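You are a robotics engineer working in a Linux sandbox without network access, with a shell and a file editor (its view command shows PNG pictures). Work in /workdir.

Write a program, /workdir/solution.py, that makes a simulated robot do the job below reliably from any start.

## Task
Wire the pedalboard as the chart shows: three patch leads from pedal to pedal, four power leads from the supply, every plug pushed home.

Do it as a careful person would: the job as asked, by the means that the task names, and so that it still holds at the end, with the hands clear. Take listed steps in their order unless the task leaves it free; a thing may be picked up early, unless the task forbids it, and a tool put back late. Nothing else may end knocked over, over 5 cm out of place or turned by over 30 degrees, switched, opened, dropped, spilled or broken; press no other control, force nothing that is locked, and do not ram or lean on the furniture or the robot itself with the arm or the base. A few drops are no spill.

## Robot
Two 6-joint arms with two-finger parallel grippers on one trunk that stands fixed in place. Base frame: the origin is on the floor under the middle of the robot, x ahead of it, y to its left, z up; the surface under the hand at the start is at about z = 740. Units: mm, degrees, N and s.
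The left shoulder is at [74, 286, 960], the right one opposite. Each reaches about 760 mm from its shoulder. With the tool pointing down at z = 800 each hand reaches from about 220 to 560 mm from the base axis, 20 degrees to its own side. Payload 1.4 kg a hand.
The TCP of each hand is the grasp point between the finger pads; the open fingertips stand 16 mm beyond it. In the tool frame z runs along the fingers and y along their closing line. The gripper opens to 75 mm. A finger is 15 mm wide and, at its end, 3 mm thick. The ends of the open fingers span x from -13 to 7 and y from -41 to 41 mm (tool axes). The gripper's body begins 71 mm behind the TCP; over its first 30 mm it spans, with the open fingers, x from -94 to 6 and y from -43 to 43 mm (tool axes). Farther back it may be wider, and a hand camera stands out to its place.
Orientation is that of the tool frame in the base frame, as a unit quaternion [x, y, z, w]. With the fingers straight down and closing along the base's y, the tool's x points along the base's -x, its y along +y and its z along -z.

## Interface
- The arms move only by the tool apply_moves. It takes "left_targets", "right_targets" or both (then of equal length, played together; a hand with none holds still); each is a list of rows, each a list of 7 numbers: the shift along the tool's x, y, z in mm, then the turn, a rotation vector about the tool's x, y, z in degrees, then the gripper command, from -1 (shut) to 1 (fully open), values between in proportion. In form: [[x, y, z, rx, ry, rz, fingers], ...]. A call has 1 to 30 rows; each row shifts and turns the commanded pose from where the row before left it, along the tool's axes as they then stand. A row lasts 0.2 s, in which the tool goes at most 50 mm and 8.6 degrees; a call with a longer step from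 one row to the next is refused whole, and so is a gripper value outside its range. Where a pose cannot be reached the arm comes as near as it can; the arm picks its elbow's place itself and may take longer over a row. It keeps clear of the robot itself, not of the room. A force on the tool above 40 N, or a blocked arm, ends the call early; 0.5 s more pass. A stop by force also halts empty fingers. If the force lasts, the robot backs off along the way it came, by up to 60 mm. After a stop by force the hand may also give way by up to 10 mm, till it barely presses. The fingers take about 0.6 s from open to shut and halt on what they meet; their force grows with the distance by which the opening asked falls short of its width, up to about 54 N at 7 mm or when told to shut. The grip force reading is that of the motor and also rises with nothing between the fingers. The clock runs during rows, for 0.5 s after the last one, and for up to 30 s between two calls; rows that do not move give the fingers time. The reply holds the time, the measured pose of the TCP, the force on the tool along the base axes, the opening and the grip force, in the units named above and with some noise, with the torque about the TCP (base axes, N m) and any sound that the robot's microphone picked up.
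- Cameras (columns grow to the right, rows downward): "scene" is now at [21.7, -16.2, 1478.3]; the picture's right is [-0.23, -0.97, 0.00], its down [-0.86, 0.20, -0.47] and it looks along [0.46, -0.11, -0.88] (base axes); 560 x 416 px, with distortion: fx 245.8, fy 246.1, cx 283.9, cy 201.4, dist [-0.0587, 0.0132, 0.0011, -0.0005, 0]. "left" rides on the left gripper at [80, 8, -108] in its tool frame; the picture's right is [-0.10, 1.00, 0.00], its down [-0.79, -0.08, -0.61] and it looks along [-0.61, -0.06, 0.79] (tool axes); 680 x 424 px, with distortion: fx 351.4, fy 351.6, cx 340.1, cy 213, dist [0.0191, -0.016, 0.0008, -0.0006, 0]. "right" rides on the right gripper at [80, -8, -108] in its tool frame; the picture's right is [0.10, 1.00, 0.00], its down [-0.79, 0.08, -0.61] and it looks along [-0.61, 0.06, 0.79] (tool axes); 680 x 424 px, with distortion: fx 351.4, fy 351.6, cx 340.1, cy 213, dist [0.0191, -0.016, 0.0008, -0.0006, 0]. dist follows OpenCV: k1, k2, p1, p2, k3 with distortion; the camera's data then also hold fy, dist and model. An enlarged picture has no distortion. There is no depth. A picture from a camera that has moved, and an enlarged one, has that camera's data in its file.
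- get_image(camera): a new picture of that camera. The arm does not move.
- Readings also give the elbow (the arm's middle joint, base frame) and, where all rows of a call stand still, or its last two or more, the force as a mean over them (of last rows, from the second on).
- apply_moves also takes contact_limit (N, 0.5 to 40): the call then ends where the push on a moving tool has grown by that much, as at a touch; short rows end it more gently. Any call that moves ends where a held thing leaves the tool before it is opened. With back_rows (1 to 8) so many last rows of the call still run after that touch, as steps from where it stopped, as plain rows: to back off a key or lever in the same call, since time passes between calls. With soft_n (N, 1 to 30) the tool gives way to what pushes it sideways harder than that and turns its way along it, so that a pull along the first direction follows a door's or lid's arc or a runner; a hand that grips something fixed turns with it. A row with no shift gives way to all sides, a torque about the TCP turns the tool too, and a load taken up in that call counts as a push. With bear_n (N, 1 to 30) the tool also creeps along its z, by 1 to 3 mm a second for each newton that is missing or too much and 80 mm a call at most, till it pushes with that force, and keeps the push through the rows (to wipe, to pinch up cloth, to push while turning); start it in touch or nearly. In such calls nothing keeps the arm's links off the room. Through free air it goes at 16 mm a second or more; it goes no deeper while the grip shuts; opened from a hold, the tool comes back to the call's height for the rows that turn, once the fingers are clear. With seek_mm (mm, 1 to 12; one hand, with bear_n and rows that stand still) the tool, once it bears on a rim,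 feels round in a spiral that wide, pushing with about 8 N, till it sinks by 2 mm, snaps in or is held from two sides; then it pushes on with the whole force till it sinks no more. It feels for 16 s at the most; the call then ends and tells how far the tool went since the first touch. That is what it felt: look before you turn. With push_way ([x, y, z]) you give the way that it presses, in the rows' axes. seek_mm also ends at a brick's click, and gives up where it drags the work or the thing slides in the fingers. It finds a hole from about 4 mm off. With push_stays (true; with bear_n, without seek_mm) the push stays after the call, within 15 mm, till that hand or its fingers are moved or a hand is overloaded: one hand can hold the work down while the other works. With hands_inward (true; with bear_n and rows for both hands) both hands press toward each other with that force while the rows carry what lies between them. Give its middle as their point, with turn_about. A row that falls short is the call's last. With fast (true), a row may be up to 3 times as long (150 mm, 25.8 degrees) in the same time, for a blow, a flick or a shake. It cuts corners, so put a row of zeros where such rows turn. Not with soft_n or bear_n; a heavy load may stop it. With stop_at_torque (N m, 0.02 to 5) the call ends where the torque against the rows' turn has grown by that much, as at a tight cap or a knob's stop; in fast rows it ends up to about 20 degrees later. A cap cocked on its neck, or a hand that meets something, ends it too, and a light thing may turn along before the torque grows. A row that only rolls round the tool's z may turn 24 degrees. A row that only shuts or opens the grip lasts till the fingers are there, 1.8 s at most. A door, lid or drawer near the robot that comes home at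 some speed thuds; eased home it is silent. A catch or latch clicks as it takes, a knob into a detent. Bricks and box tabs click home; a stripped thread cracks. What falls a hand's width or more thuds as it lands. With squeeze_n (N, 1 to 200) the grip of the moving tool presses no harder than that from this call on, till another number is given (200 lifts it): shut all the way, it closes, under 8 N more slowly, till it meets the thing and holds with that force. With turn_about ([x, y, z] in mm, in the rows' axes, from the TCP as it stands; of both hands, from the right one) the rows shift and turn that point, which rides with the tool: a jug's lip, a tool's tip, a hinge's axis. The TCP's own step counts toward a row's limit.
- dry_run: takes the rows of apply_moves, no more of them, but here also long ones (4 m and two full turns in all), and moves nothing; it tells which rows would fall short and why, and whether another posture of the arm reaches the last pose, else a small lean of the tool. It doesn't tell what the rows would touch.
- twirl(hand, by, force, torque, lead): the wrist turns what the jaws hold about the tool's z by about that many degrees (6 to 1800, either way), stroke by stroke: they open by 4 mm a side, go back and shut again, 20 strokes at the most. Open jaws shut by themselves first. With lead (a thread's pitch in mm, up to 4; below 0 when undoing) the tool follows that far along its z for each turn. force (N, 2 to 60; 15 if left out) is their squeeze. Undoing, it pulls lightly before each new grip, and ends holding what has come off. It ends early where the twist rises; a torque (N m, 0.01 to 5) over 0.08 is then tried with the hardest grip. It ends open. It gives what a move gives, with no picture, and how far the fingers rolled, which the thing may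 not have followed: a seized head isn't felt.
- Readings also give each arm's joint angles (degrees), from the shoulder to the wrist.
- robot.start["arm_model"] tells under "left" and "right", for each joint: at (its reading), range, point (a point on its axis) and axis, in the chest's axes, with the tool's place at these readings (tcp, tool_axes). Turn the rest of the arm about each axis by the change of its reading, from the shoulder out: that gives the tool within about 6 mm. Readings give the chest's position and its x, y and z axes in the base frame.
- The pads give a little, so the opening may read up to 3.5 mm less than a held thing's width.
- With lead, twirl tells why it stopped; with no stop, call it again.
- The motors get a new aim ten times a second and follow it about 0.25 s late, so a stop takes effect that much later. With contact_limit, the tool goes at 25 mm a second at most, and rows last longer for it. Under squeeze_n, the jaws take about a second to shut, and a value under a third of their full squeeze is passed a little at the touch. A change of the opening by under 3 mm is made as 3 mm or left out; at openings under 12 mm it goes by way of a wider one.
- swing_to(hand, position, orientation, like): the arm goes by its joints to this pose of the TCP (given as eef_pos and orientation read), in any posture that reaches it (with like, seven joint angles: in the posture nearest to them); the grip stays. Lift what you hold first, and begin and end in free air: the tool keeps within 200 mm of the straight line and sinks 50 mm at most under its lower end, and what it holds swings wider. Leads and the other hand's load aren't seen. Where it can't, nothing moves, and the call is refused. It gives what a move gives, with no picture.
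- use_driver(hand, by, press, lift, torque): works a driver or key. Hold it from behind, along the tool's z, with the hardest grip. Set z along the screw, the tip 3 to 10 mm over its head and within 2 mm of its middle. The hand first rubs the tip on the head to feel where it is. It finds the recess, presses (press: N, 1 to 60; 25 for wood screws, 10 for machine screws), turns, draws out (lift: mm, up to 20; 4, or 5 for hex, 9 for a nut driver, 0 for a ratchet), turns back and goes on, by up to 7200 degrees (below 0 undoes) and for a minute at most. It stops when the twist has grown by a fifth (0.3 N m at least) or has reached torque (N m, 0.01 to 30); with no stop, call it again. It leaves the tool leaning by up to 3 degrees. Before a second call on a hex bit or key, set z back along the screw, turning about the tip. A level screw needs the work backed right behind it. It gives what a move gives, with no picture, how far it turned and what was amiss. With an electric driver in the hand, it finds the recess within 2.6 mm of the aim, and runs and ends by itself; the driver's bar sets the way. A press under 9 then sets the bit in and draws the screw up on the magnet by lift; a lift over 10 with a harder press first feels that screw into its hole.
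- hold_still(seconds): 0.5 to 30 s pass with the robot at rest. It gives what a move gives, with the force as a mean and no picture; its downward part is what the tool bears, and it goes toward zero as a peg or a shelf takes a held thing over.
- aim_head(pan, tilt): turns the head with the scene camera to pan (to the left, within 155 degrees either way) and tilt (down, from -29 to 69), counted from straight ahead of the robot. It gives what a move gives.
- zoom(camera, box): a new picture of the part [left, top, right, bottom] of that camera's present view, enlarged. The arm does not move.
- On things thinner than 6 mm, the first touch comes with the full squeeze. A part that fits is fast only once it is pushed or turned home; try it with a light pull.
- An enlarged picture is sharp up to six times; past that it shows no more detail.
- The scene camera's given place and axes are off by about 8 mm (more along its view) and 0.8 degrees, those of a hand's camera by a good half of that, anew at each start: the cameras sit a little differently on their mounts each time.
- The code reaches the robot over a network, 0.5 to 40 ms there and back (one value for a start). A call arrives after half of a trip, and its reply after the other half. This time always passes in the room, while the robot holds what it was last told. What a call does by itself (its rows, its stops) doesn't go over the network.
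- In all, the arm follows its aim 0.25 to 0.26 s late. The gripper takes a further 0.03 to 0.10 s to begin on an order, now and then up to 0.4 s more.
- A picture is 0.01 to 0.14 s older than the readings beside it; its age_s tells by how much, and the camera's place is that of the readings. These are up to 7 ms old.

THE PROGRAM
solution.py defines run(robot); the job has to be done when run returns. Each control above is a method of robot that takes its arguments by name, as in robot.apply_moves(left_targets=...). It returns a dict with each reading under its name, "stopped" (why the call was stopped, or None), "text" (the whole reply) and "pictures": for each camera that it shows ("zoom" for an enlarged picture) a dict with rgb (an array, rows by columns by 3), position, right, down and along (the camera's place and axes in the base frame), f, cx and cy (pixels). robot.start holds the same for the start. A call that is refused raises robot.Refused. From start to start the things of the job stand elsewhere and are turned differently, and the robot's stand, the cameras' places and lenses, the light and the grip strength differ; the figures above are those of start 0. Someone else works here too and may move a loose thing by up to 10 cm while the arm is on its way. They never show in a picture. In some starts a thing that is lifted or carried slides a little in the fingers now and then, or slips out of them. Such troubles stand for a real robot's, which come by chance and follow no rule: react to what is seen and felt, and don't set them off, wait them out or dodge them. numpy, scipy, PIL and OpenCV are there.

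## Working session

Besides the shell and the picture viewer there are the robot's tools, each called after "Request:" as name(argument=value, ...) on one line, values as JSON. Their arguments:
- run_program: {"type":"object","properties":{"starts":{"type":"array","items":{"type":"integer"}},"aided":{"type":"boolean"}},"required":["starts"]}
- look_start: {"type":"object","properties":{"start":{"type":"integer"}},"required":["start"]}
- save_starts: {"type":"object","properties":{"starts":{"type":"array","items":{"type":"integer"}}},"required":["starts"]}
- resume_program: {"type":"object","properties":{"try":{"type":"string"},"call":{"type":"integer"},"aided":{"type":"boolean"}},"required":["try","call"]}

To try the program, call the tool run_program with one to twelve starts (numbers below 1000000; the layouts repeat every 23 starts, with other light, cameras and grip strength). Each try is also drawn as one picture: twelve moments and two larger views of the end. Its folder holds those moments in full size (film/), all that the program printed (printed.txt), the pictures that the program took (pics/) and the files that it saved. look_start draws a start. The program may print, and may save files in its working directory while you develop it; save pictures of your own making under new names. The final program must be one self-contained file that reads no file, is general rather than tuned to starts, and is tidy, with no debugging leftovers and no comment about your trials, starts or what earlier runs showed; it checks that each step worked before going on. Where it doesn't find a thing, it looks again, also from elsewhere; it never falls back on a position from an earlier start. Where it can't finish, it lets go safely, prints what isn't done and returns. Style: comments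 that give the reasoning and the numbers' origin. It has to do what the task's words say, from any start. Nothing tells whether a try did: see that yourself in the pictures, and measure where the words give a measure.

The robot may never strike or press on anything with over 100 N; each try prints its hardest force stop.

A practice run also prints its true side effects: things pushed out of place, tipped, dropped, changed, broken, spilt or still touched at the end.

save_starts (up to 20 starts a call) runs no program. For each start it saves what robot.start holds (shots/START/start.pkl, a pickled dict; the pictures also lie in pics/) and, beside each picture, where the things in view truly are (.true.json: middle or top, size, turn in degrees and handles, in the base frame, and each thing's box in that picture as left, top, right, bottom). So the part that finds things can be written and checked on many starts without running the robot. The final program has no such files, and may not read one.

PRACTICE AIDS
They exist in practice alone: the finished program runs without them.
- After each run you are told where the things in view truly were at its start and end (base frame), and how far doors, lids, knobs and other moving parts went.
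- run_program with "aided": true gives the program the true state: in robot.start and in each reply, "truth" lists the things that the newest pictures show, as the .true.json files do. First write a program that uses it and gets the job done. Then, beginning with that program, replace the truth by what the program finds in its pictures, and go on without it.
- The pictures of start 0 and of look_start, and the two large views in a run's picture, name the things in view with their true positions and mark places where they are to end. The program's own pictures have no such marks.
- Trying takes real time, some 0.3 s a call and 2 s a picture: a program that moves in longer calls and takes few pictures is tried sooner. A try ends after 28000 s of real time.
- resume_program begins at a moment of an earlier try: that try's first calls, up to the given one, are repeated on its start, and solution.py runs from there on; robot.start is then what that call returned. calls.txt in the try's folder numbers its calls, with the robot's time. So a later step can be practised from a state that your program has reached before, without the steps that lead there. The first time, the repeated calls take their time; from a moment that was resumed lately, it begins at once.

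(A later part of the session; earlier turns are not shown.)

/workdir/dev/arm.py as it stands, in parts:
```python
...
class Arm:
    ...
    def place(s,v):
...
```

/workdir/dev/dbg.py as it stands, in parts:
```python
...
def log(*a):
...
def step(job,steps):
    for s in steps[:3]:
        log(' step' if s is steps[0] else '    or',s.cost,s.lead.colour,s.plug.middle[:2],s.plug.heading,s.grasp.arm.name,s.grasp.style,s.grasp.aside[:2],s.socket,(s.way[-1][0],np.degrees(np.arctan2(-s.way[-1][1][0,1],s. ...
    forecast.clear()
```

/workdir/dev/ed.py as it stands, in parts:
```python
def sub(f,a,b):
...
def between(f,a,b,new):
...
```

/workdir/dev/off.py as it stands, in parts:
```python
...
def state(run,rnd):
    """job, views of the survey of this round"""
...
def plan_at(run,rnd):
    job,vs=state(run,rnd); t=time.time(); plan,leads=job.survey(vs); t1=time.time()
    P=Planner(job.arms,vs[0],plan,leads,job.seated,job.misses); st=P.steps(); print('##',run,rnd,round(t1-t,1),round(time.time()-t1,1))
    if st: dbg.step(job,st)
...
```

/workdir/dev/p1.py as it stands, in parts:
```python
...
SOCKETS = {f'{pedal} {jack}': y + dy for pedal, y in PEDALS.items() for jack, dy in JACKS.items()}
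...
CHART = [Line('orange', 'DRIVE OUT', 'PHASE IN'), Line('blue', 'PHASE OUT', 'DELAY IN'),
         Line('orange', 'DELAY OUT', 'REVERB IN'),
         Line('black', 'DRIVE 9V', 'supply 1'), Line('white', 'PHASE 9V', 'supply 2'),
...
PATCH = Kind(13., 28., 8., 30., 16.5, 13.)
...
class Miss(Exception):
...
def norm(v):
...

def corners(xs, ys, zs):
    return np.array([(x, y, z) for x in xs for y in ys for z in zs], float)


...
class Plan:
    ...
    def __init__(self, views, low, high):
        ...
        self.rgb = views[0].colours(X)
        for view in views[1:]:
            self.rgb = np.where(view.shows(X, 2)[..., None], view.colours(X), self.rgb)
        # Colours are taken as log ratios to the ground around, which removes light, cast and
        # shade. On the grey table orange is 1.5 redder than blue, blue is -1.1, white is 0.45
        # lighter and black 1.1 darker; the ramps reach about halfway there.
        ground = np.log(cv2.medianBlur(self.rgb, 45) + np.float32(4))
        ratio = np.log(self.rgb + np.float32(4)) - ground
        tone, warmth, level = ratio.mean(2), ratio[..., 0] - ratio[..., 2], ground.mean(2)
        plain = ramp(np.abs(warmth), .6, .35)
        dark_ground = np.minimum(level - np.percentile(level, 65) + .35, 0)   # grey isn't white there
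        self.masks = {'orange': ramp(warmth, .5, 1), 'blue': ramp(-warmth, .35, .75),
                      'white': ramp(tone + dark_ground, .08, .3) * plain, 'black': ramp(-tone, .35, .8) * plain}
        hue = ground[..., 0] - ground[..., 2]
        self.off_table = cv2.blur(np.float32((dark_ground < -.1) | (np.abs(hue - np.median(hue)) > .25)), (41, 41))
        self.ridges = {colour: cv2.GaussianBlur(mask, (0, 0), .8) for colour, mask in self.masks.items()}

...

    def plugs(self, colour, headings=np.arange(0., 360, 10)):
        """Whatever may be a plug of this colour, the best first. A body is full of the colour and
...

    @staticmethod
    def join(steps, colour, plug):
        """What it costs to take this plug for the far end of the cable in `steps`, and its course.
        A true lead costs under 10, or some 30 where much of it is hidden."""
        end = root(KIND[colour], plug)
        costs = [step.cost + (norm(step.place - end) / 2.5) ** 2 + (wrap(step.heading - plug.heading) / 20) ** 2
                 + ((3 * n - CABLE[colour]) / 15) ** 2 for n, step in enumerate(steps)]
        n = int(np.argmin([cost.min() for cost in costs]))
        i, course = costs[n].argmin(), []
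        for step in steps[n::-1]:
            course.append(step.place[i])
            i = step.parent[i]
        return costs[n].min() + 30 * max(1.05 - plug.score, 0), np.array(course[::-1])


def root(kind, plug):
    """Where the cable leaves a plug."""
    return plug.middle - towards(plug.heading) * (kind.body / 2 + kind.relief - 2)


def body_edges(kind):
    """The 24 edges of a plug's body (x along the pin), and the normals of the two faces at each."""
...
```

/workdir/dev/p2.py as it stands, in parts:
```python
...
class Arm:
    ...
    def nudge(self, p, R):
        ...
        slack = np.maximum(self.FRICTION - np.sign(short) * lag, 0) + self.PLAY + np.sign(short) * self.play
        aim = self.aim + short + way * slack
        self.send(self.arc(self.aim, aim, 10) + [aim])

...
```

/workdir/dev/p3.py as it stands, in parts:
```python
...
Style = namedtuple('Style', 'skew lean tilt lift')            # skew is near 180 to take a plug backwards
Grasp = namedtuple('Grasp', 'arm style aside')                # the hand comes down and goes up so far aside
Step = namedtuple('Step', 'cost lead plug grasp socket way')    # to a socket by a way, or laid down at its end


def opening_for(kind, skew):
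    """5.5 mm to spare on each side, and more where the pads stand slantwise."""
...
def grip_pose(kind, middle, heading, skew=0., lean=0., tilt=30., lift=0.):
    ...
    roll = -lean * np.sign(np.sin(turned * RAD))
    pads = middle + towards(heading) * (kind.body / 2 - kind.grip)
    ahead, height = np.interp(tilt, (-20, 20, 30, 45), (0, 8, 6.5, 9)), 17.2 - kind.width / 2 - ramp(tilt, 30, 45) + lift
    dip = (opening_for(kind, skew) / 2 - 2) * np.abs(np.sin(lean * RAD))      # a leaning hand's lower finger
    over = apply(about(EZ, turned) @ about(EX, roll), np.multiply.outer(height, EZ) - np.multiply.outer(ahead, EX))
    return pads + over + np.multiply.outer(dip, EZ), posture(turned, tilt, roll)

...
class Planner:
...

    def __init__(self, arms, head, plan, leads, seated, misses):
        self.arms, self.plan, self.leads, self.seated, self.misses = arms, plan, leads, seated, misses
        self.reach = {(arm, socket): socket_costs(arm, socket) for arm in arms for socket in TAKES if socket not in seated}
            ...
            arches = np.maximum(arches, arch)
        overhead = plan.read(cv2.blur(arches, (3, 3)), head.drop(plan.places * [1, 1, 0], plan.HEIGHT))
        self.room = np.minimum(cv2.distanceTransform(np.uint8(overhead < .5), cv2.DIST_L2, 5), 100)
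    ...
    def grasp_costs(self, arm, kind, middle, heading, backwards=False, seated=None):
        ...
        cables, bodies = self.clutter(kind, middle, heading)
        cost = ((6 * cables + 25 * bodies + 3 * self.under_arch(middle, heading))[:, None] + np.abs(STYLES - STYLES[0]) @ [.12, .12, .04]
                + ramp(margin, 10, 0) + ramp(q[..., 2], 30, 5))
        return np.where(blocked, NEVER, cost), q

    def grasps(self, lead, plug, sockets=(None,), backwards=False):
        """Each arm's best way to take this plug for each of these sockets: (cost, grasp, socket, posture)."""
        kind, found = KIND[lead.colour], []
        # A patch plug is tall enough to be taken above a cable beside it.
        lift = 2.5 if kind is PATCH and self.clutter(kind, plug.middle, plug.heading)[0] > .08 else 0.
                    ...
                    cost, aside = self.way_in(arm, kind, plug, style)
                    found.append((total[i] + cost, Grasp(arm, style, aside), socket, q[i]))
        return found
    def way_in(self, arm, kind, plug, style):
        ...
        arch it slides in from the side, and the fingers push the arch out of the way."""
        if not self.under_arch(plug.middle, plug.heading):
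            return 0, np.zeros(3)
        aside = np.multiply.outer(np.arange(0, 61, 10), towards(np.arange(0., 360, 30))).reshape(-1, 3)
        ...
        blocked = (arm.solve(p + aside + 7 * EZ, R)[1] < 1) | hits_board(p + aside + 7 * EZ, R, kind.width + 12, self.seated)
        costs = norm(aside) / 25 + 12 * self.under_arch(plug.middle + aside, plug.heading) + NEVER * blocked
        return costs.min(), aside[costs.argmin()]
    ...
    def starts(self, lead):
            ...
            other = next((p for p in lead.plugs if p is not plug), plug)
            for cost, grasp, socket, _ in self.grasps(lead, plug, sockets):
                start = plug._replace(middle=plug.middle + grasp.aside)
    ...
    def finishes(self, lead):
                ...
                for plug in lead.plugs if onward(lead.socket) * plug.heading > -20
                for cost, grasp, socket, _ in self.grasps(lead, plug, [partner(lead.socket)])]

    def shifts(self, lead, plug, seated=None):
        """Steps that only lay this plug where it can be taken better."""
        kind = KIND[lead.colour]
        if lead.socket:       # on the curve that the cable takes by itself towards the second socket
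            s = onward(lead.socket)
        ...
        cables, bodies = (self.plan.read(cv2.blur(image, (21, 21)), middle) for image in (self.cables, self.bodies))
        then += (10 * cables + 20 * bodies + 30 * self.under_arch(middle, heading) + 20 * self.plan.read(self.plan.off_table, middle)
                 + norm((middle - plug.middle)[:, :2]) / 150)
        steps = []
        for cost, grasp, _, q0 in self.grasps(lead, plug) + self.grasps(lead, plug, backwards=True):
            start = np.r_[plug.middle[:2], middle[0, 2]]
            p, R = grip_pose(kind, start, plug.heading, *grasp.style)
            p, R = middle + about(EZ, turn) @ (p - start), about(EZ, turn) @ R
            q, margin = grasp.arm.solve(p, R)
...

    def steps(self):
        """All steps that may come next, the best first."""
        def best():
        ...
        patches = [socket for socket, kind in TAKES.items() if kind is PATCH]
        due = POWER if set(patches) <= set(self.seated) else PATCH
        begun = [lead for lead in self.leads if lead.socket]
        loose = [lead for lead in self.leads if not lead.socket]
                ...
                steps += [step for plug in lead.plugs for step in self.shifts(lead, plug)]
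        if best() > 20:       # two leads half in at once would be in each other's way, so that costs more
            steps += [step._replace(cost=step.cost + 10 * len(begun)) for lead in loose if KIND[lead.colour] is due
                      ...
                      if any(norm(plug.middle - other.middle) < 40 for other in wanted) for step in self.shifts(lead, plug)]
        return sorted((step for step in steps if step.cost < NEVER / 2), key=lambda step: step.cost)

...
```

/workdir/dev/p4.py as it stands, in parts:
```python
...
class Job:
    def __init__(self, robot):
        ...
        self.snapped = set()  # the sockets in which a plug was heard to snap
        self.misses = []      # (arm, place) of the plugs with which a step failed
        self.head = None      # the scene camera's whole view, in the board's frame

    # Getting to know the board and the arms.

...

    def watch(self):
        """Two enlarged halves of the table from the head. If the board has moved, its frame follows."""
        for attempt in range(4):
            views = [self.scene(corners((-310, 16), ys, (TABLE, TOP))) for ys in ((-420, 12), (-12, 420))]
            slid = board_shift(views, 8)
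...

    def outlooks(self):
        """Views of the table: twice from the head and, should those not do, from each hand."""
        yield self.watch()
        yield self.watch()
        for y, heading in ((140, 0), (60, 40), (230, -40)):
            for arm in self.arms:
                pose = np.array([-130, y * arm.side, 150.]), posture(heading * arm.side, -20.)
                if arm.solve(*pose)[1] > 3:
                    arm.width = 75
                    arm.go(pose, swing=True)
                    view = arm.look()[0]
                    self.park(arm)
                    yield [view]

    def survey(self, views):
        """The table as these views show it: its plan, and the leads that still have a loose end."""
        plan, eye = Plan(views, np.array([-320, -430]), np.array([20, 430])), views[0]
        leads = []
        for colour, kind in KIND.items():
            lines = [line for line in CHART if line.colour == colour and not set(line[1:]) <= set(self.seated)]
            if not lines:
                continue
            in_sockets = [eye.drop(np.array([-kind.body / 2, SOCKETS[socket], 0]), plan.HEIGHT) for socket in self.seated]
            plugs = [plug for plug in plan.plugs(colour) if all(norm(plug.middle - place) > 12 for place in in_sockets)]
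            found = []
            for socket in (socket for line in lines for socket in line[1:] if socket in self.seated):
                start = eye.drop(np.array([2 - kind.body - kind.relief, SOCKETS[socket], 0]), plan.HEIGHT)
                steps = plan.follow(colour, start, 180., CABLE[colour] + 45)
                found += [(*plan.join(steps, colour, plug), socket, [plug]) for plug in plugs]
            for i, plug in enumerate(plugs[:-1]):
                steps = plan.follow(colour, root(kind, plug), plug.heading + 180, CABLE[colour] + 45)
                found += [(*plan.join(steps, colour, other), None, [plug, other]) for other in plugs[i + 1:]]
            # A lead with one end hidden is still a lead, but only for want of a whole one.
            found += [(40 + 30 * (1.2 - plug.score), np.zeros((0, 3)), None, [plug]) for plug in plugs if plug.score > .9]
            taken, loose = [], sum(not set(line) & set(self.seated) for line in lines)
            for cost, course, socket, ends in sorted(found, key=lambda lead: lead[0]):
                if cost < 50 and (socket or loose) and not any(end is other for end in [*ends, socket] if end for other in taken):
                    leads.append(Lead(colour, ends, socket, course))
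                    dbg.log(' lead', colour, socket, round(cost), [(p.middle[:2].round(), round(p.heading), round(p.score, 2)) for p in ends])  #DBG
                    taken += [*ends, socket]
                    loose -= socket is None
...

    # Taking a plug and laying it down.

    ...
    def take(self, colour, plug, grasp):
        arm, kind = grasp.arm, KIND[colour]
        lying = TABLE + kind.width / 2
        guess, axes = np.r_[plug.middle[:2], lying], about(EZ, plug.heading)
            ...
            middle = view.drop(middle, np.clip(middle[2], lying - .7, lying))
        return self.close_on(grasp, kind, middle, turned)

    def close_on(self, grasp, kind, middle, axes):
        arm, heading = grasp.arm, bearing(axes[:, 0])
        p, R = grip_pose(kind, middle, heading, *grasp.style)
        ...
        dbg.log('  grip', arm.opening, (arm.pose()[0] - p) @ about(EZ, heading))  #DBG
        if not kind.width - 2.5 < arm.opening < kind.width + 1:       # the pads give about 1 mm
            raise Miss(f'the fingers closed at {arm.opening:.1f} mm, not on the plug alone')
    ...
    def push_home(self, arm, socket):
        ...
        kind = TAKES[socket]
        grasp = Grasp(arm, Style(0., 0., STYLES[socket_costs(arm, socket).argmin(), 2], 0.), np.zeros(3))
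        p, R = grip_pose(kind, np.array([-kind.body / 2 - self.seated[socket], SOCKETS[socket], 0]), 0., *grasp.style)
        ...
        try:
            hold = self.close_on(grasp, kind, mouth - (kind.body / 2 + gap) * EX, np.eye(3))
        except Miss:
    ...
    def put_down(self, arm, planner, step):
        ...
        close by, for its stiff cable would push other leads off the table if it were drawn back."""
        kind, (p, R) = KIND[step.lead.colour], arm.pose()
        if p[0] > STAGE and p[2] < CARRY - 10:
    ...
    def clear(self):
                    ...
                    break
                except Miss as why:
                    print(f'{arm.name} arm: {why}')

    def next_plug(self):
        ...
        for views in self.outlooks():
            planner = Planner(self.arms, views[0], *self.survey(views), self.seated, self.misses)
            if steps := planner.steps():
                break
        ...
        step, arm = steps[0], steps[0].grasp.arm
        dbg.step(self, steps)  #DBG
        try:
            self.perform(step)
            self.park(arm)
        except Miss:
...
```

View /workdir/dev/m1.png

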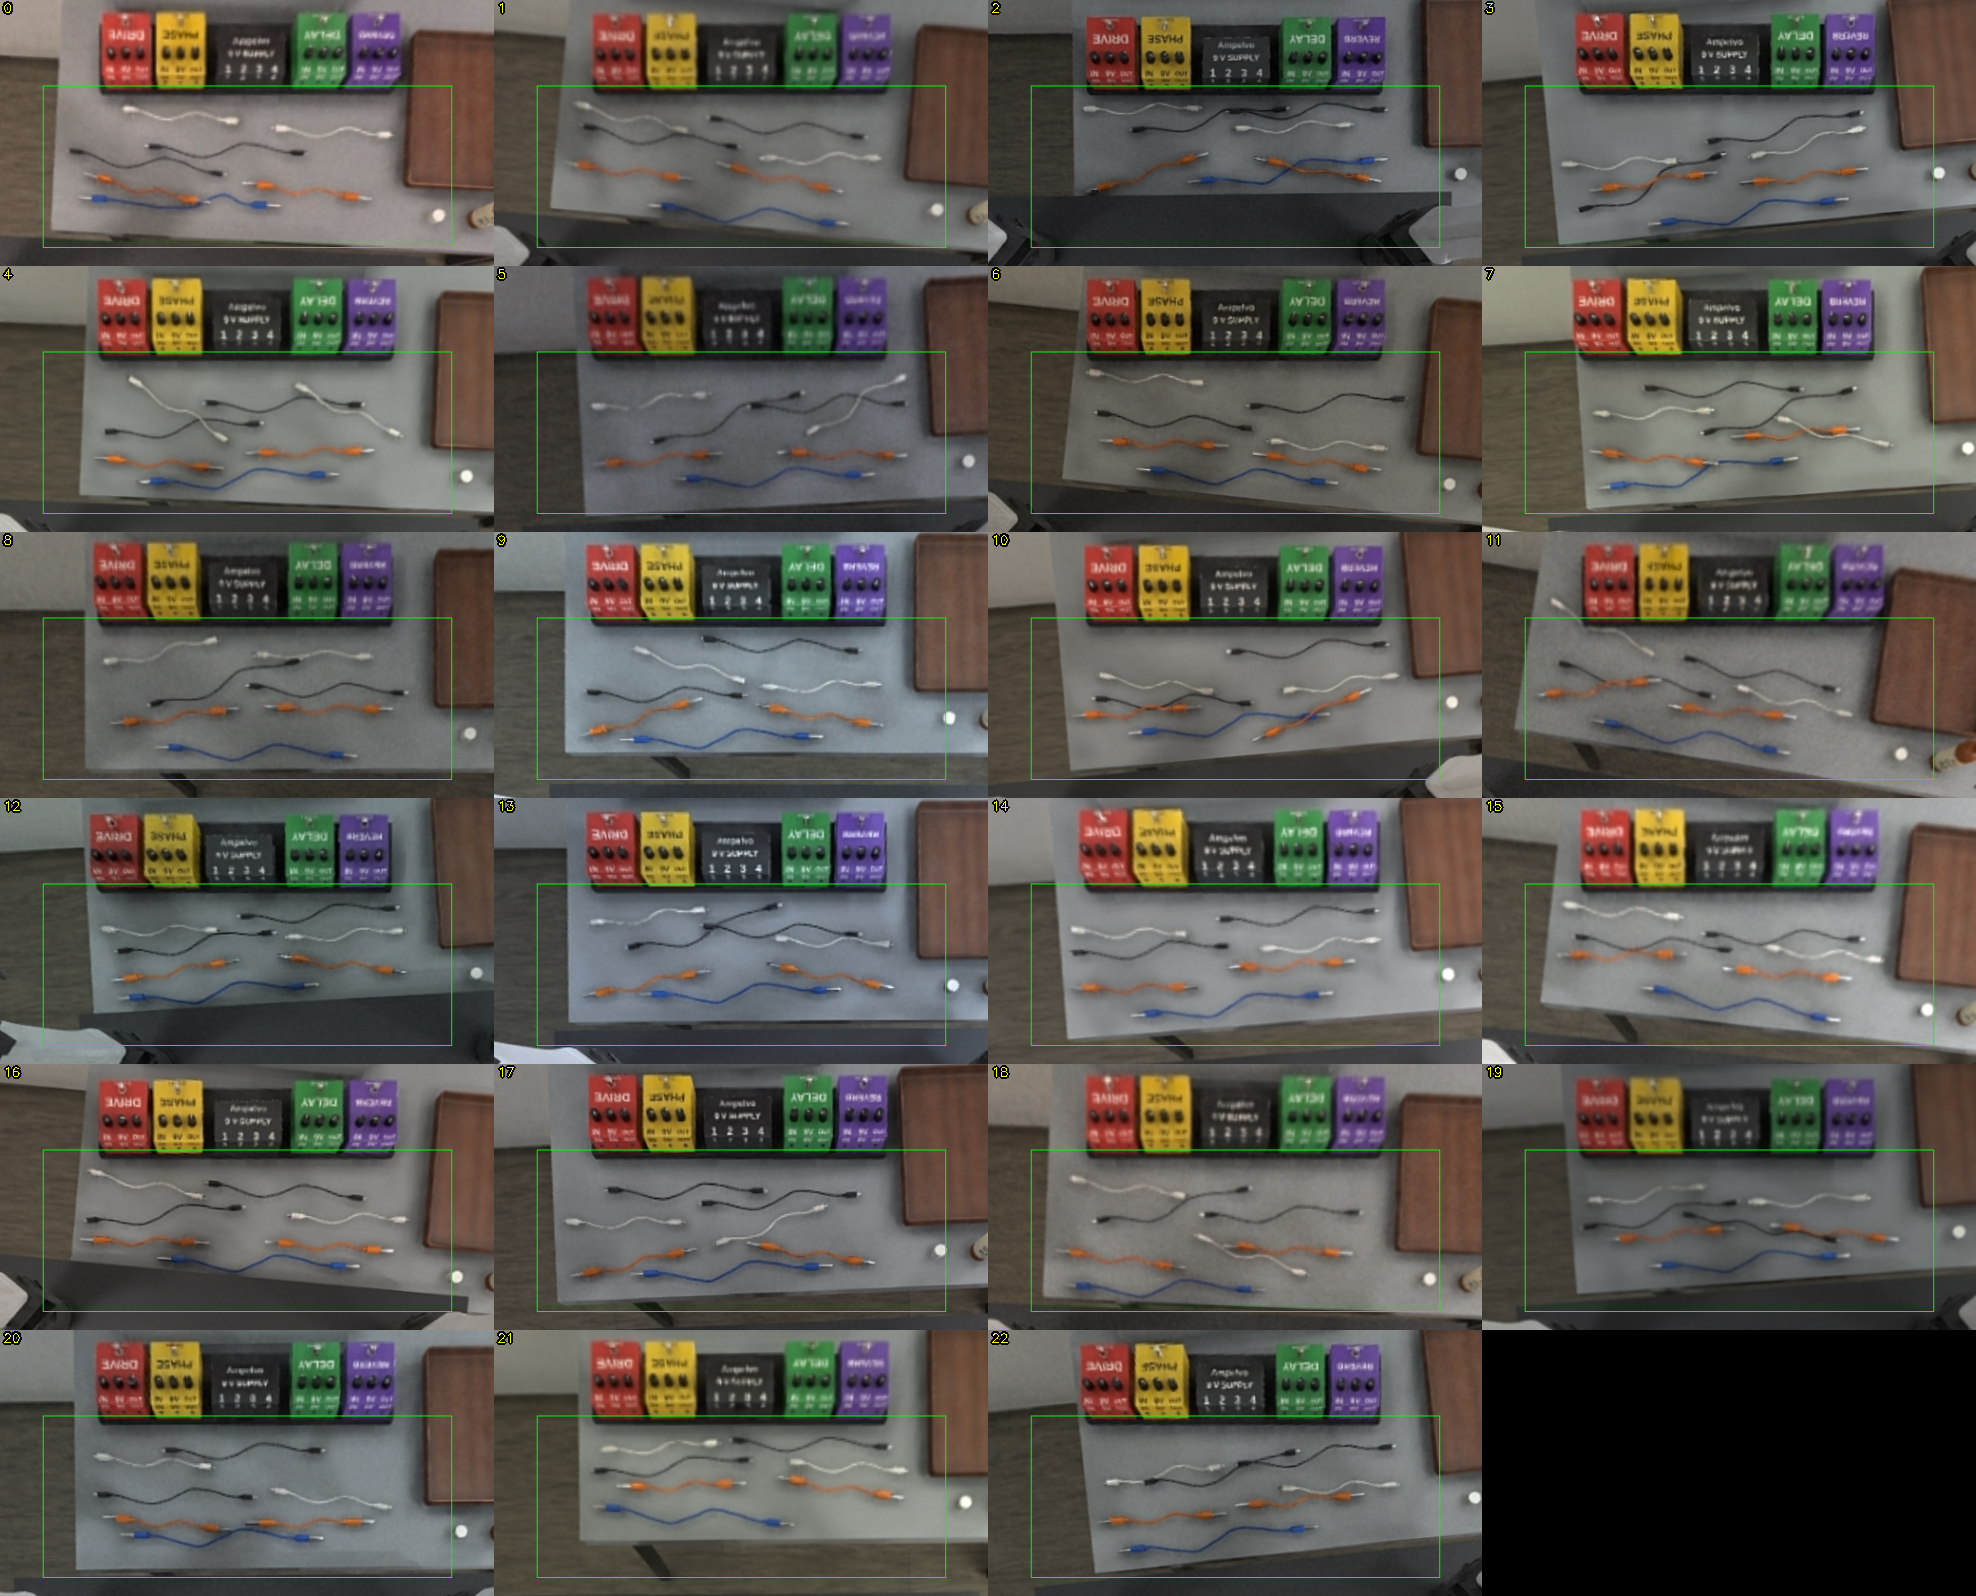

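```bash
cd /workdir/dev; cat ed.py; cp p1.py p1.bak; cp p2.py p2.bak; cp p3.py p3.bak; cp p4.py p4.bak; cat > e1.py <<'E'
from ed import *
# --- Plan: masks only where seen and off the board
sub('p1.py',"""        self.masks = {'orange': ramp(warmth, .5, 1), 'blue': ramp(-warmth, .35, .75),
                      'white': ramp(tone + dark_ground, .08, .3) * plain, 'black': ramp(-tone, .35, .8) * plain}
""","""        masks = {'orange': ramp(warmth, .5, 1), 'blue': ramp(-warmth, .35, .75),
                 'white': ramp(tone + dark_ground, .08, .3) * plain, 'black': ramp(-tone, .35, .8) * plain}
        seen = np.any([view.shows(X) for view in views], 0) & ((x < 20) | (np.abs(y) > 322))    # and not the board
        self.masks = {colour: mask * seen for colour, mask in masks.items()}
""")
sub('p1.py',"""        self.off_table = cv2.blur(np.float32((dark_ground < -.1) | (np.abs(hue - np.median(hue)) > .25)), (41, 41))""",
"""        self.off_table = cv2.blur(np.float32((dark_ground < -.1) | (np.abs(hue - np.median(hue[seen])) > .25) | ~seen), (41, 41))""")
sub('p1.py',"""        ground = np.log(cv2.medianBlur(self.rgb, 45) + np.float32(4))
""","""        ground = np.log(cv2.medianBlur(self.rgb, 45) + np.float32(4))
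""")
sub('p1.py',"""        for view in views[1:]:
            self.rgb = np.where(view.shows(X, 2)[..., None], view.colours(X), self.rgb)
""","""        for view in views[1:]:
            self.rgb = np.where(view.shows(X, 2)[..., None], view.colours(X), self.rgb)
        seen = np.any([view.shows(X) for view in views], 0) & ((x < 20) | (np.abs(y) > 322))     # all but the board
        if not seen.any():
            raise Miss('the camera does not see the table')
""")
sub('p1.py',"""        seen = np.any([view.shows(X) for view in views], 0) & ((x < 20) | (np.abs(y) > 322))    # and not the board
""","")
sub('p1.py',"np.percentile(level, 65)","np.percentile(level[seen], 65)")
sub('p1.py',"""    def plugs(self, colour, headings""","""    def filled(self, colour, plug):
        \"\"\"The share of this plug's body that shows its colour. A cable in its place fills 0.35.\"\"\"
        kind = KIND[colour]
        spots = corners(np.linspace(-.45, .45, 8) * kind.body, np.linspace(-.4, .4, 5) * kind.width, (0,))
        return self.read(self.masks[colour], plug.middle + spots @ about(EZ, plug.heading).T).mean()

    def plugs(self, colour, headings""")
between('p1.py',"    @staticmethod\n    def join(","def root(kind, plug):",'''    @staticmethod
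    def join(steps, colour, plug):
        """What it costs to take this plug for the far end of the cable in `steps`, and its course.
        A true lead costs under 10, or some 30 where much of it is hidden."""
        end = root(KIND[colour], plug)
        costs = [step.cost + (norm(step.place - end) / 2.5) ** 2 + (wrap(step.heading - plug.heading) / 20) ** 2
                 + ((3 * n - CABLE[colour]) / 15) ** 2 for n, step in enumerate(steps)]
        n = int(np.argmin([cost.min() for cost in costs]))
        return costs[n].min() + 30 * max(1.05 - plug.score, 0), Plan.course(steps[:n + 1], costs[n].argmin())

    @staticmethod
    def course(steps, i=0):
        """The places along the i-th cheapest of the ways in `steps`."""
        places = []
        for step in steps[::-1]:
            places.append(step.place[i])
            i = step.parent[i]
        return np.array(places[::-1])


''')
# --- nudge inside limits
sub('p2.py',"""        aim = self.aim + short + way * slack
""","""        aim = np.clip(self.aim + short + way * slack, *(self.limits + [1, -1]).T)
""")
# --- planner
sub('p3.py',"""Grasp = namedtuple('Grasp', 'arm style aside')                # the hand comes down and goes up so far aside
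Step = namedtuple('Step', 'cost lead plug grasp socket way')    # to a socket by a way, or laid down at its end
""","""Grasp = namedtuple('Grasp', 'arm kind style aside')           # the hand comes down and goes up so far aside
Step = namedtuple('Step', 'cost lead plug grasp socket way')  # to a socket by a way, or laid down at its end
""")
sub('p3.py',"""def opening_for(kind, skew):""","""def pads_on(kind, middle, heading):
    return middle + towards(heading) * (kind.body / 2 - kind.grip)


def opening_for(kind, skew):""")
sub('p3.py',"""    pads = middle + towards(heading) * (kind.body / 2 - kind.grip)
    ahead,""","""    ahead,""")
sub('p3.py',"    return pads + over + np.multiply","    return pads_on(kind, middle, heading) + over + np.multiply")
sub('p3.py',"def __init__(self, arms, head, plan, leads, seated, misses):\n        self.arms, self.plan, self.leads, self.seated, self.misses = arms, plan, leads, seated, misses",
 "def __init__(self, job, eye, plan, leads):\n        self.plan, self.leads = plan, leads\n        self.arms, self.seated, self.misses, self.shifted = arms, seated, _, _ = job.arms, job.seated, job.misses, job.shifted")
sub('p3.py',"head.drop(plan.places * [1, 1, 0], plan.HEIGHT)","eye.drop(plan.places * [1, 1, 0], plan.HEIGHT)")
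sub('p3.py',"""        cost = ((6 * cables + 25 * bodies + 3 * self.under_arch(middle, heading))[:, None] + np.abs(STYLES - STYLES[0]) @ [.12, .12, .04]
                + ramp(margin, 10, 0) + ramp(q[..., 2], 30, 5))""","""        cost = ((6 * cables + 25 * bodies + 3 * self.under_arch(pads_on(kind, middle, heading), heading))[:, None]
                + np.abs(STYLES - STYLES[0]) @ [.12, .12, .04] + ramp(margin, 10, 0) + 2 * ramp(q[..., 2], 35, 5))""")
sub('p3.py','''    def grasps(self, lead, plug, sockets=(None,), backwards=False):
        """Each arm's best way to take this plug for each of these sockets: (cost, grasp, socket, posture)."""
        kind, found = KIND[lead.colour], []
''','''    def grasps(self, kind, plug, sockets=(None,), backwards=False):
        """Each arm's best way to take this plug for each of these sockets: (cost, grasp, socket, posture)."""
        found = []
''')
sub('p3.py',"Grasp(arm, style, aside), socket, q[i]))","Grasp(arm, kind, style, aside), socket, q[i]))")
sub('p3.py',"""        if not self.under_arch(plug.middle, plug.heading):
""","""        pads = pads_on(kind, plug.middle, plug.heading)
        if not self.under_arch(pads, plug.heading):
""")
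sub('p3.py',"12 * self.under_arch(plug.middle + aside, plug.heading)","12 * self.under_arch(pads + aside, plug.heading)")
sub('p3.py',"self.grasps(lead, plug, sockets):","self.grasps(KIND[lead.colour], plug, sockets):")
sub('p3.py',"self.grasps(lead, plug, [partner(lead.socket)])]","self.grasps(KIND[lead.colour], plug, [partner(lead.socket)])]")
sub('p3.py','''    def shifts(self, lead, plug, seated=None):
        """Steps that only lay this plug where it can be taken better."""
        kind = KIND[lead.colour]
''','''    def shifts(self, lead, plug, seated=None, behind=0.):
        """Steps that only lay this plug where it can be taken better, holding it or, so far behind
        the usual place, its cable. They cost the more, the more of them have been in vain."""
        kind = KIND[lead.colour]
        held = kind._replace(grip=kind.grip + behind)
''')
sub('p3.py',"""        then += (10 * cables + 20 * bodies + 30 * self.under_arch(middle, heading) + 20 * self.plan.read(self.plan.off_table, middle)
                 + norm((middle - plug.middle)[:, :2]) / 150)
        steps = []
        for cost, grasp, _, q0 in self.grasps(lead, plug) + self.grasps(lead, plug, backwards=True):
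            start = np.r_[plug.middle[:2], middle[0, 2]]
            p, R = grip_pose(kind, start, plug.heading, *grasp.style)
""","""        way = norm((middle - plug.middle)[:, :2])
        then += (10 * cables + 20 * bodies + 30 * self.under_arch(middle, heading) + 20 * self.plan.read(self.plan.off_table, middle)
                 + way / 150 + NEVER * (way + np.abs(turn) < 25) + 2 * self.shifted.count(lead.colour))
        steps = []
        for cost, grasp, _, q0 in self.grasps(held, plug) + self.grasps(held, plug, backwards=True):
            start = np.r_[plug.middle[:2], middle[0, 2]]
            p, R = grip_pose(held, start, plug.heading, *grasp.style)
""")
sub('p3.py',"""    def steps(self):
""",'''    def tugs(self, lead):
        """Steps that take this lead by its cable, to draw an end that is hidden or out of reach into
        the open. What is beyond the fingers counts as one long, straight plug."""
        kind, steps = KIND[lead.colour], []
        for course in (lead.course,) if lead.socket else (lead.course, lead.course[::-1]):
            plain = (self.plan.read(self.plan.ridges[lead.colour], course) > .4) & (self.plan.read(self.plan.off_table, course) < .4)
            for i in [i for i in range(len(course) - 5, len(course) // 3, -5) if plain[i - 3:i + 4].all()][:5]:
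                heading, behind = bearing(course[i + 3] - course[i - 3]), 3 * (len(course) - i) + kind.relief + kind.body - kind.grip
                end = Plug(course[i] + towards(heading) * (behind + kind.grip - kind.body / 2), heading, 1.)
                steps += [step._replace(cost=step.cost + 3 + behind / 30) for step in self.shifts(lead, end, behind=behind)]
        return steps

    def steps(self):
''')
between('p3.py',"        if best() > 20:       # two leads half in","        return sorted((step","""            if best() > 15:
                steps += self.tugs(lead)
        if best() > 20:       # two leads half in at once would tangle, so that costs much more
            steps += [step._replace(cost=step.cost + 25 * len(begun)) for lead in due for step in self.starts(lead)]
        if best() > 20:       # move a plug that is due, or one that crowds it
            wanted = [plug for lead in begun or due for plug in lead.plugs]
            steps += [step._replace(cost=step.cost + 10) for lead in loose for plug in lead.plugs
                      if any(norm(plug.middle - other.middle) < 40 for other in wanted) for step in self.shifts(lead, plug)]
        if best() > 25 and not begun:
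            steps += [step._replace(cost=step.cost + 10) for lead in due for step in self.tugs(lead)]
""")
sub('p3.py',"""        due = POWER if set(patches) <= set(self.seated) else PATCH
""","")
sub('p3.py',"""        steps = []
        if not self.seated:""","""        due = [lead for lead in loose if KIND[lead.colour] is (POWER if set(patches) <= set(self.seated) else PATCH)]
        steps = []
        if not self.seated:""")
# --- job
sub('p4.py',"""        self.misses = []      # (arm, place) of the plugs with which a step failed
""","""        self.misses = []      # (arm, place) of the plugs with which a step failed
        self.shifted = []     # the colours of the leads that were only laid anew since the last plug went in
        self.leads = []       # the leads with a loose end, as last seen
""")
sub('p4.py','''    def watch(self):
        """Two enlarged halves of the table from the head. If the board has moved, its frame follows."""''',
'''    def watch(self, xs=(-310, 16)):
        """Two enlarged halves of the table from the head. If the board has moved, its frame follows."""''')
sub('p4.py',"corners((-310, 16), ys,","corners(xs, ys,")
between('p4.py',"    def outlooks(self):","    # Taking a plug and laying it down.",'''    def outlooks(self):
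        """Views of the table: from the head; from there with the ground beside the board; from each hand."""
        yield self.watch()
        yield self.watch((-340, 90))
        x, z, tilt = corners((-200, -160, -120, -80), (120, 80), (0, 15)).T
        for y, heading in ((170, 0), (40, 30), (260, -30)):
            for arm in self.arms:
                p, R = np.c_[x, 0 * x + y * arm.side, z], posture(heading * arm.side, tilt)
                for i in np.flatnonzero(arm.solve(p, R)[1] > 5)[:1]:
                    arm.width = 75
                    arm.go((p[i], R[i]), swing=True)
                    view = arm.look()[0]
                    self.park(arm)
                    yield [view]

    def survey(self, views):
        """The table as these views show it: its plan, and the leads that still have a loose end."""
        plan = Plan(views, np.array([-330, -430]), np.array([90, 430]))
        leads = [lead for colour in KIND for lead in self.find_leads(plan, views[0], colour)]
        dbg.survey(self, plan, leads, views)  #DBG
        return plan, leads

    def find_leads(self, plan, eye, colour):
        kind, found, leads, taken = KIND[colour], [], [], []
        lines = [line[1:] for line in CHART if line.colour == colour and not set(line[1:]) <= set(self.seated)]
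        loose, whole = sum(not set(line) & set(self.seated) for line in lines), int(CABLE[colour] / 3)
        in_sockets = [eye.drop(np.array([-kind.body / 2, SOCKETS[socket], 0]), plan.HEIGHT) for socket in self.seated]
        plugs = [plug for plug in (plan.plugs(colour) if lines else ()) if all(norm(plug.middle - place) > 12 for place in in_sockets)]
        # A plug that an arch has come to cross is still where it was while half of it shows there.
        plugs += [old._replace(score=.9) for lead in self.leads if lines and lead.colour == colour for old in lead.plugs
                  if plan.filled(colour, old) > .5 and all(norm(old.middle - plug.middle) > kind.body / 2 for plug in plugs)]
        # A lead with an end hidden is still a lead, but only for want of a whole one.
        for socket in (socket for line in lines for socket in line if socket in self.seated):
            steps = plan.follow(colour, eye.drop(outlet(socket) + 2 * EX, plan.HEIGHT), 180., CABLE[colour] + 45)
            found += [(*plan.join(steps, colour, plug), socket, [plug]) for plug in plugs] + [(49.9, plan.course(steps[:whole]), socket, [])]
        for i, plug in enumerate(plugs):
            steps = plan.follow(colour, root(kind, plug), plug.heading + 180, CABLE[colour] + 45)
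            found += [(*plan.join(steps, colour, other), None, [plug, other]) for other in plugs[i + 1:]]
            found.append((40 + 30 * (1.2 - plug.score), plan.course(steps[:whole]), None, [plug]))
        for cost, course, socket, ends in sorted(found, key=lambda lead: lead[0]):
            if cost < 50 and (socket or loose) and not any(end is other for end in [*ends, socket] if end for other in taken):
                leads.append(Lead(colour, ends, socket, course))
                dbg.log(' lead', colour, socket, round(cost), [(p.middle[:2].round(), round(p.heading), round(p.score, 2)) for p in ends])  #DBG
                taken += [*ends, socket]
                loose -= socket is None
        return leads

''')
sub('p4.py',"""        arm, kind = grasp.arm, KIND[colour]
        lying =""","""        arm, kind = grasp.arm, grasp.kind
        lying =""")
sub('p4.py',"""        view = arm.look()[0]
        plan = Plan([view], plug.middle - 60, plug.middle + 60)
""","""        view, pads = arm.look()[0], pads_on(kind, plug.middle, plug.heading)
        plan = Plan([view], pads - 60, pads + 60)
        if kind.grip > kind.body:     # the cable; the camera looks along it, so its height doesn't matter
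            sides = np.outer(np.arange(-12., 13), towards(plug.heading + 90))
            shown = plan.read(plan.ridges[colour], pads + sides[:, None] + np.outer((-6, 0, 6), towards(plug.heading))).mean(1)
            dbg.log('  cable', shown.argmax() - 12, shown.max())  #DBG
            if shown.max() < .3:
                raise Miss('its cable no longer lies where it was seen')
            return self.close_on(grasp, guess + sides[shown.argmax()], axes)
""")
sub('p4.py',"return self.close_on(grasp, kind, middle, turned)","return self.close_on(grasp, middle, turned)")
sub('p4.py',"""    def close_on(self, grasp, kind, middle, axes):
        arm, heading = grasp.arm, bearing(axes[:, 0])""","""    def close_on(self, grasp, middle, axes):
        arm, kind, heading = grasp.arm, grasp.kind, bearing(axes[:, 0])""")
sub('p4.py',"        if not kind.width - 2.5 < arm.opening < kind.width + 1:       # the pads give about 1 mm",
"        # The pads give about 1 mm. A cable is too thin to tell; the next look shows if it has come along.\n        if kind.grip < kind.body and not kind.width - 2.5 < arm.opening < kind.width + 1:")
sub('p4.py',"grasp = Grasp(arm, Style(","grasp = Grasp(arm, kind, Style(")
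sub('p4.py',"self.close_on(grasp, kind, mouth -","self.close_on(grasp, mouth -")
sub('p4.py',"""        kind, (p, R) = KIND[step.lead.colour], arm.pose()""","""        kind, (p, R) = step.grasp.kind, arm.pose()""")
sub('p4.py',"""            planner = Planner(self.arms, views[0], *self.survey(views), self.seated, self.misses)
""","""            planner = Planner(self, views[0], *self.survey(views))
""")
sub('p4.py',"""        dbg.step(self, steps)  #DBG
""","""        dbg.step(self, steps)  #DBG
        self.leads = [lead for lead in planner.leads if lead is not step.lead]
        self.shifted = [] if step.socket else self.shifted + [step.lead.colour]
""")
sub('p4.py',"""            except Miss as why:
                print(f'Once more""","""            except (Miss, self.robot.Refused) as why:
                print(f'Once more""")
E
python e1.py && ./build.sh && sed -i 's/Planner(job.arms,vs\[0\],plan,leads,job.seated,job.misses)/Planner(job,vs[0],plan,leads)/' off.py && sed -i 's/s.grasp.arm.name,s.grasp.style,/s.grasp.arm.name,*(["TUG",s.grasp.kind.grip] if s.grasp.kind.grip>20 else []),s.grasp.style,/' dbg.py && cat > t7.py <<'E'
from off import *
for r in (7,19,21): job,P,st=plan_at('046_start2',r)
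job,P,st=plan_at('046_start11',1)
job,P,st=plan_at('046_start11',12); old=P.leads
job,vs=state('046_start11',17); job.leads=old
P=Planner(job,vs[0],*job.survey(vs)); dbg.step(job,P.steps())
x, z, tilt = corners((-200, -160, -120, -80), (120, 80), (0, 15)).T
for run in ('046_start11','046_start2'):
  job,vs=state(run,2)
  for y, heading in ((170, 0), (40, 30), (260, -30)):
    for arm in job.arms:
        p, R = np.c_[x, 0 * x + y * arm.side, z], posture(heading * arm.side, tilt)
        print([(x[i],z[i],tilt[i]) for i in np.flatnonzero(arm.solve(p, R)[1] > 5)[:1]])
E
python t7.py
```

```text
def sub(f,a,b):
    f='/workdir/dev/'+f; s=open(f).read(); assert s.count(a)==1,(f,s.count(a),a); open(f,'w').write(s.replace(a,b))
def between(f,a,b,new):
    f='/workdir/dev/'+f; s=open(f).read(); assert s.count(a)==1,(f,s.count(a),a); i=s.index(a); j=s.index(b,i) if b else len(s); open(f,'w').write(s[:i]+new+s[j:])
 lead orange DELAY OUT 2 (([-178.0 -224.0] -149 1.10))
 lead blue None 5 (([-140.0 -280.0] -83 1.19) ([-181.0 57.0] 97 1.13))
 lead white None 5 (([-72.0 -15.0] 93 1.15) ([-64.0 -233.0] -88 1.11))
 lead white None 8 (([-39.0 293.0] 56 1.19) ([-99.0 88.0] -88 1.15))
 lead black None 5 (([-33.0 -305.0] -88 1.08) ([-36.0 -1.0] 87 1.04))
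 lead black None 11 (([-99.0 -99.0] -90 1.05) ([-72.0 206.0] 89 0.94))
## 046_start2 7 2.5 1.4
 step 14.00 orange [-183.8 -222.4] -156.00 right TUG 96.00 (180.00 0.00 0.00 0.00) [0.0 0.0] None ([-86.6 -236.2 -23.8] 70.00)
    or 14.40 orange [-183.8 -222.4] -156.00 right TUG 81.00 (180.00 0.00 0.00 0.00) [0.0 0.0] None ([-91.7 -250.3 -23.8] 70.00)
    or 14.52 orange [-185.1 -219.3] -158.00 right TUG 111.00 (180.00 0.00 0.00 0.00) [0.0 0.0] None ([-81.5 -222.1 -23.8] 70.00)
 lead orange DELAY OUT 5 (([-191.0 -182.0] -173 0.93))
 lead blue None 4 (([-73.0 -279.0] -90 1.19) ([-151.0 43.0] 111 1.11))
 lead white None 5 (([-71.0 -15.0] 92 1.16) ([-59.0 -233.0] -89 1.15))
 lead white None 9 (([-39.0 293.0] 56 1.19) ([-99.0 88.0] -88 1.17))
 lead black None 5 (([-33.0 -305.0] -88 1.09) ([-36.0 -1.0] 87 1.07))
 lead black None 12 (([-72.0 207.0] 89 0.94) ([-98.0 -91.0] -85 0.87))
## 046_start2 19 2.5 1.4
 step 13.60 orange [-195.8 -179.0] -176.67 right TUG 51.00 (180.00 0.00 -20.00 0.00) [0.0 0.0] None ([-118.2 -261.9 -23.8] 60.00)
    or 13.72 orange [-195.9 -176.9] 180.00 right TUG 66.00 (180.00 0.00 -20.00 0.00) [0.0 0.0] None ([-110.7 -248.9 -23.8] 60.00)
    or 14.07 orange [-195.6 -184.1] -174.67 right TUG 96.00 (180.00 0.00 0.00 0.00) [0.0 0.0] None ([-97.7 -226.4 -23.8] 60.00)
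 lead orange DELAY OUT 5 (([-192.0 -182.0] -173 0.93))
 lead blue PHASE OUT 2 (([-123.0 -150.0] -78 1.19))
 lead white None 4 (([-71.0 -15.0] 91 1.16) ([-59.0 -233.0] -88 1.15))
 lead white None 16 (([-39.0 293.0] 57 1.19) ([-98.0 85.0] -88 0.79))
 lead black None 5 (([-33.0 -305.0] -87 1.09) ([-36.0 -1.0] 87 1.06))
 lead black None 13 (([-99.0 -99.0] -90 1.13) ([-72.0 207.0] 90 0.92))
## 046_start2 21 2.1 1.5
 step 0.95 blue [-123.0 -150.4] -78.09 right (0.00 0.00 20.00 0.00) [0.0 0.0] DELAY IN 
    or 3.67 blue [-123.0 -150.4] -78.09 left (0.00 0.00 30.00 0.00) [0.0 0.0] DELAY IN 
    or 13.60 orange [-195.9 -179.6] -177.33 right TUG 51.00 (180.00 0.00 -20.00 0.00) [0.0 0.0] None ([-118.2 -261.9 -23.8] 60.00)
 lead orange None 2 (([-188.0 -101.0] -94 1.17) ([-172.0 83.0] 84 1.16))
 lead orange None 2 (([-143.0 368.0] 95 1.15) ([-118.0 184.0] -83 1.11))
 lead blue None 2 (([-261.0 -88.0] -99 1.18) ([-206.0 247.0] 80 1.16))
 lead white None 2 (([-184.0 -244.0] -103 1.18) ([-132.0 -32.0] 74 1.18))
 lead white None 8 (([-54.0 168.0] -117 1.18) ([48.0 361.0] 61 1.16))
 lead black None 5 (([-133.0 -216.0] -98 1.05) ([-70.0 82.0] 77 0.94))
 lead black None 33 (([-81.0 346.0] 76 1.07) ([-146.0 48.0] -103 1.02))
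## 046_start11 1 1.7 2.3
 step -44.57 white [-54.5 168.2] -117.22 left (180.00 0.00 30.00 0.00) [0.0 0.0] None ([-76.3 225.6 -23.8] 62.78)
    or -44.57 white [-54.5 168.2] -117.22 right (180.00 0.00 30.00 0.00) [0.0 0.0] None ([-76.3 225.6 -23.8] 62.78)
    or -43.37 white [-54.5 168.2] -117.22 left (0.00 0.00 0.00 0.00) [0.0 0.0] None ([-71.5 235.0 -23.8] -117.22)
 lead white None 3 (([64.0 390.0] 32 1.18) ([-73.0 228.0] -117 1.13))
 lead white None 3 (([-132.0 -32.0] 75 1.17) ([-185.0 -244.0] -103 1.17))
 lead black None 4 (([-81.0 346.0] 77 1.08) ([-145.0 47.0] -104 0.99))
## 046_start11 12 0.6 2.8
 step 7.07 black [-81.1 345.7] 77.30 left (0.00 0.00 30.00 0.00) [0.0 0.0] DRIVE 9V (10 [-130.0 116.5] [-196.6 86.9] -95.29)
    or 7.66 white [-132.2 -31.7] 74.68 right (0.00 0.00 30.00 0.00) [-5.0 -8.7] DELAY 9V (11 [-130.0 -23.6] [-175.6 -19.1] 123.68)
    or 7.78 white [-184.5 -243.6] -103.15 right (0.00 0.00 30.00 0.00) [0.0 0.0] DELAY 9V (11 [-130.0 -23.6] [-175.6 -19.1] 123.68)
 lead white None 14 (([64.0 390.0] 32 1.19) ([-71.0 238.0] -125 0.69))
 step 14.43 white [63.9 389.9] 31.92 left (0.00 0.00 30.00 0.00) [0.0 0.0] PHASE 9V (4 [-105.0 108.7] [-178.8 81.3] -119.85)
    or 22.53 white [-70.9 237.8] -125.42 left (0.00 15.00 30.00 0.00) [-15.0 26.0] PHASE 9V (4 [-105.0 108.7] [-178.8 81.3] -119.85)
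[(-200.0, 120.0, 0.0)]
[(-200.0, 120.0, 0.0)]
[(-200.0, 120.0, 0.0)]
[(-200.0, 120.0, 0.0)]
[(-200.0, 120.0, 0.0)]
[(-200.0, 120.0, 0.0)]
[(-200.0, 120.0, 0.0)]
[(-200.0, 120.0, 0.0)]
[(-200.0, 120.0, 0.0)]
[(-200.0, 120.0, 0.0)]
[(-200.0, 120.0, 0.0)]
[(-200.0, 120.0, 0.0)]
```

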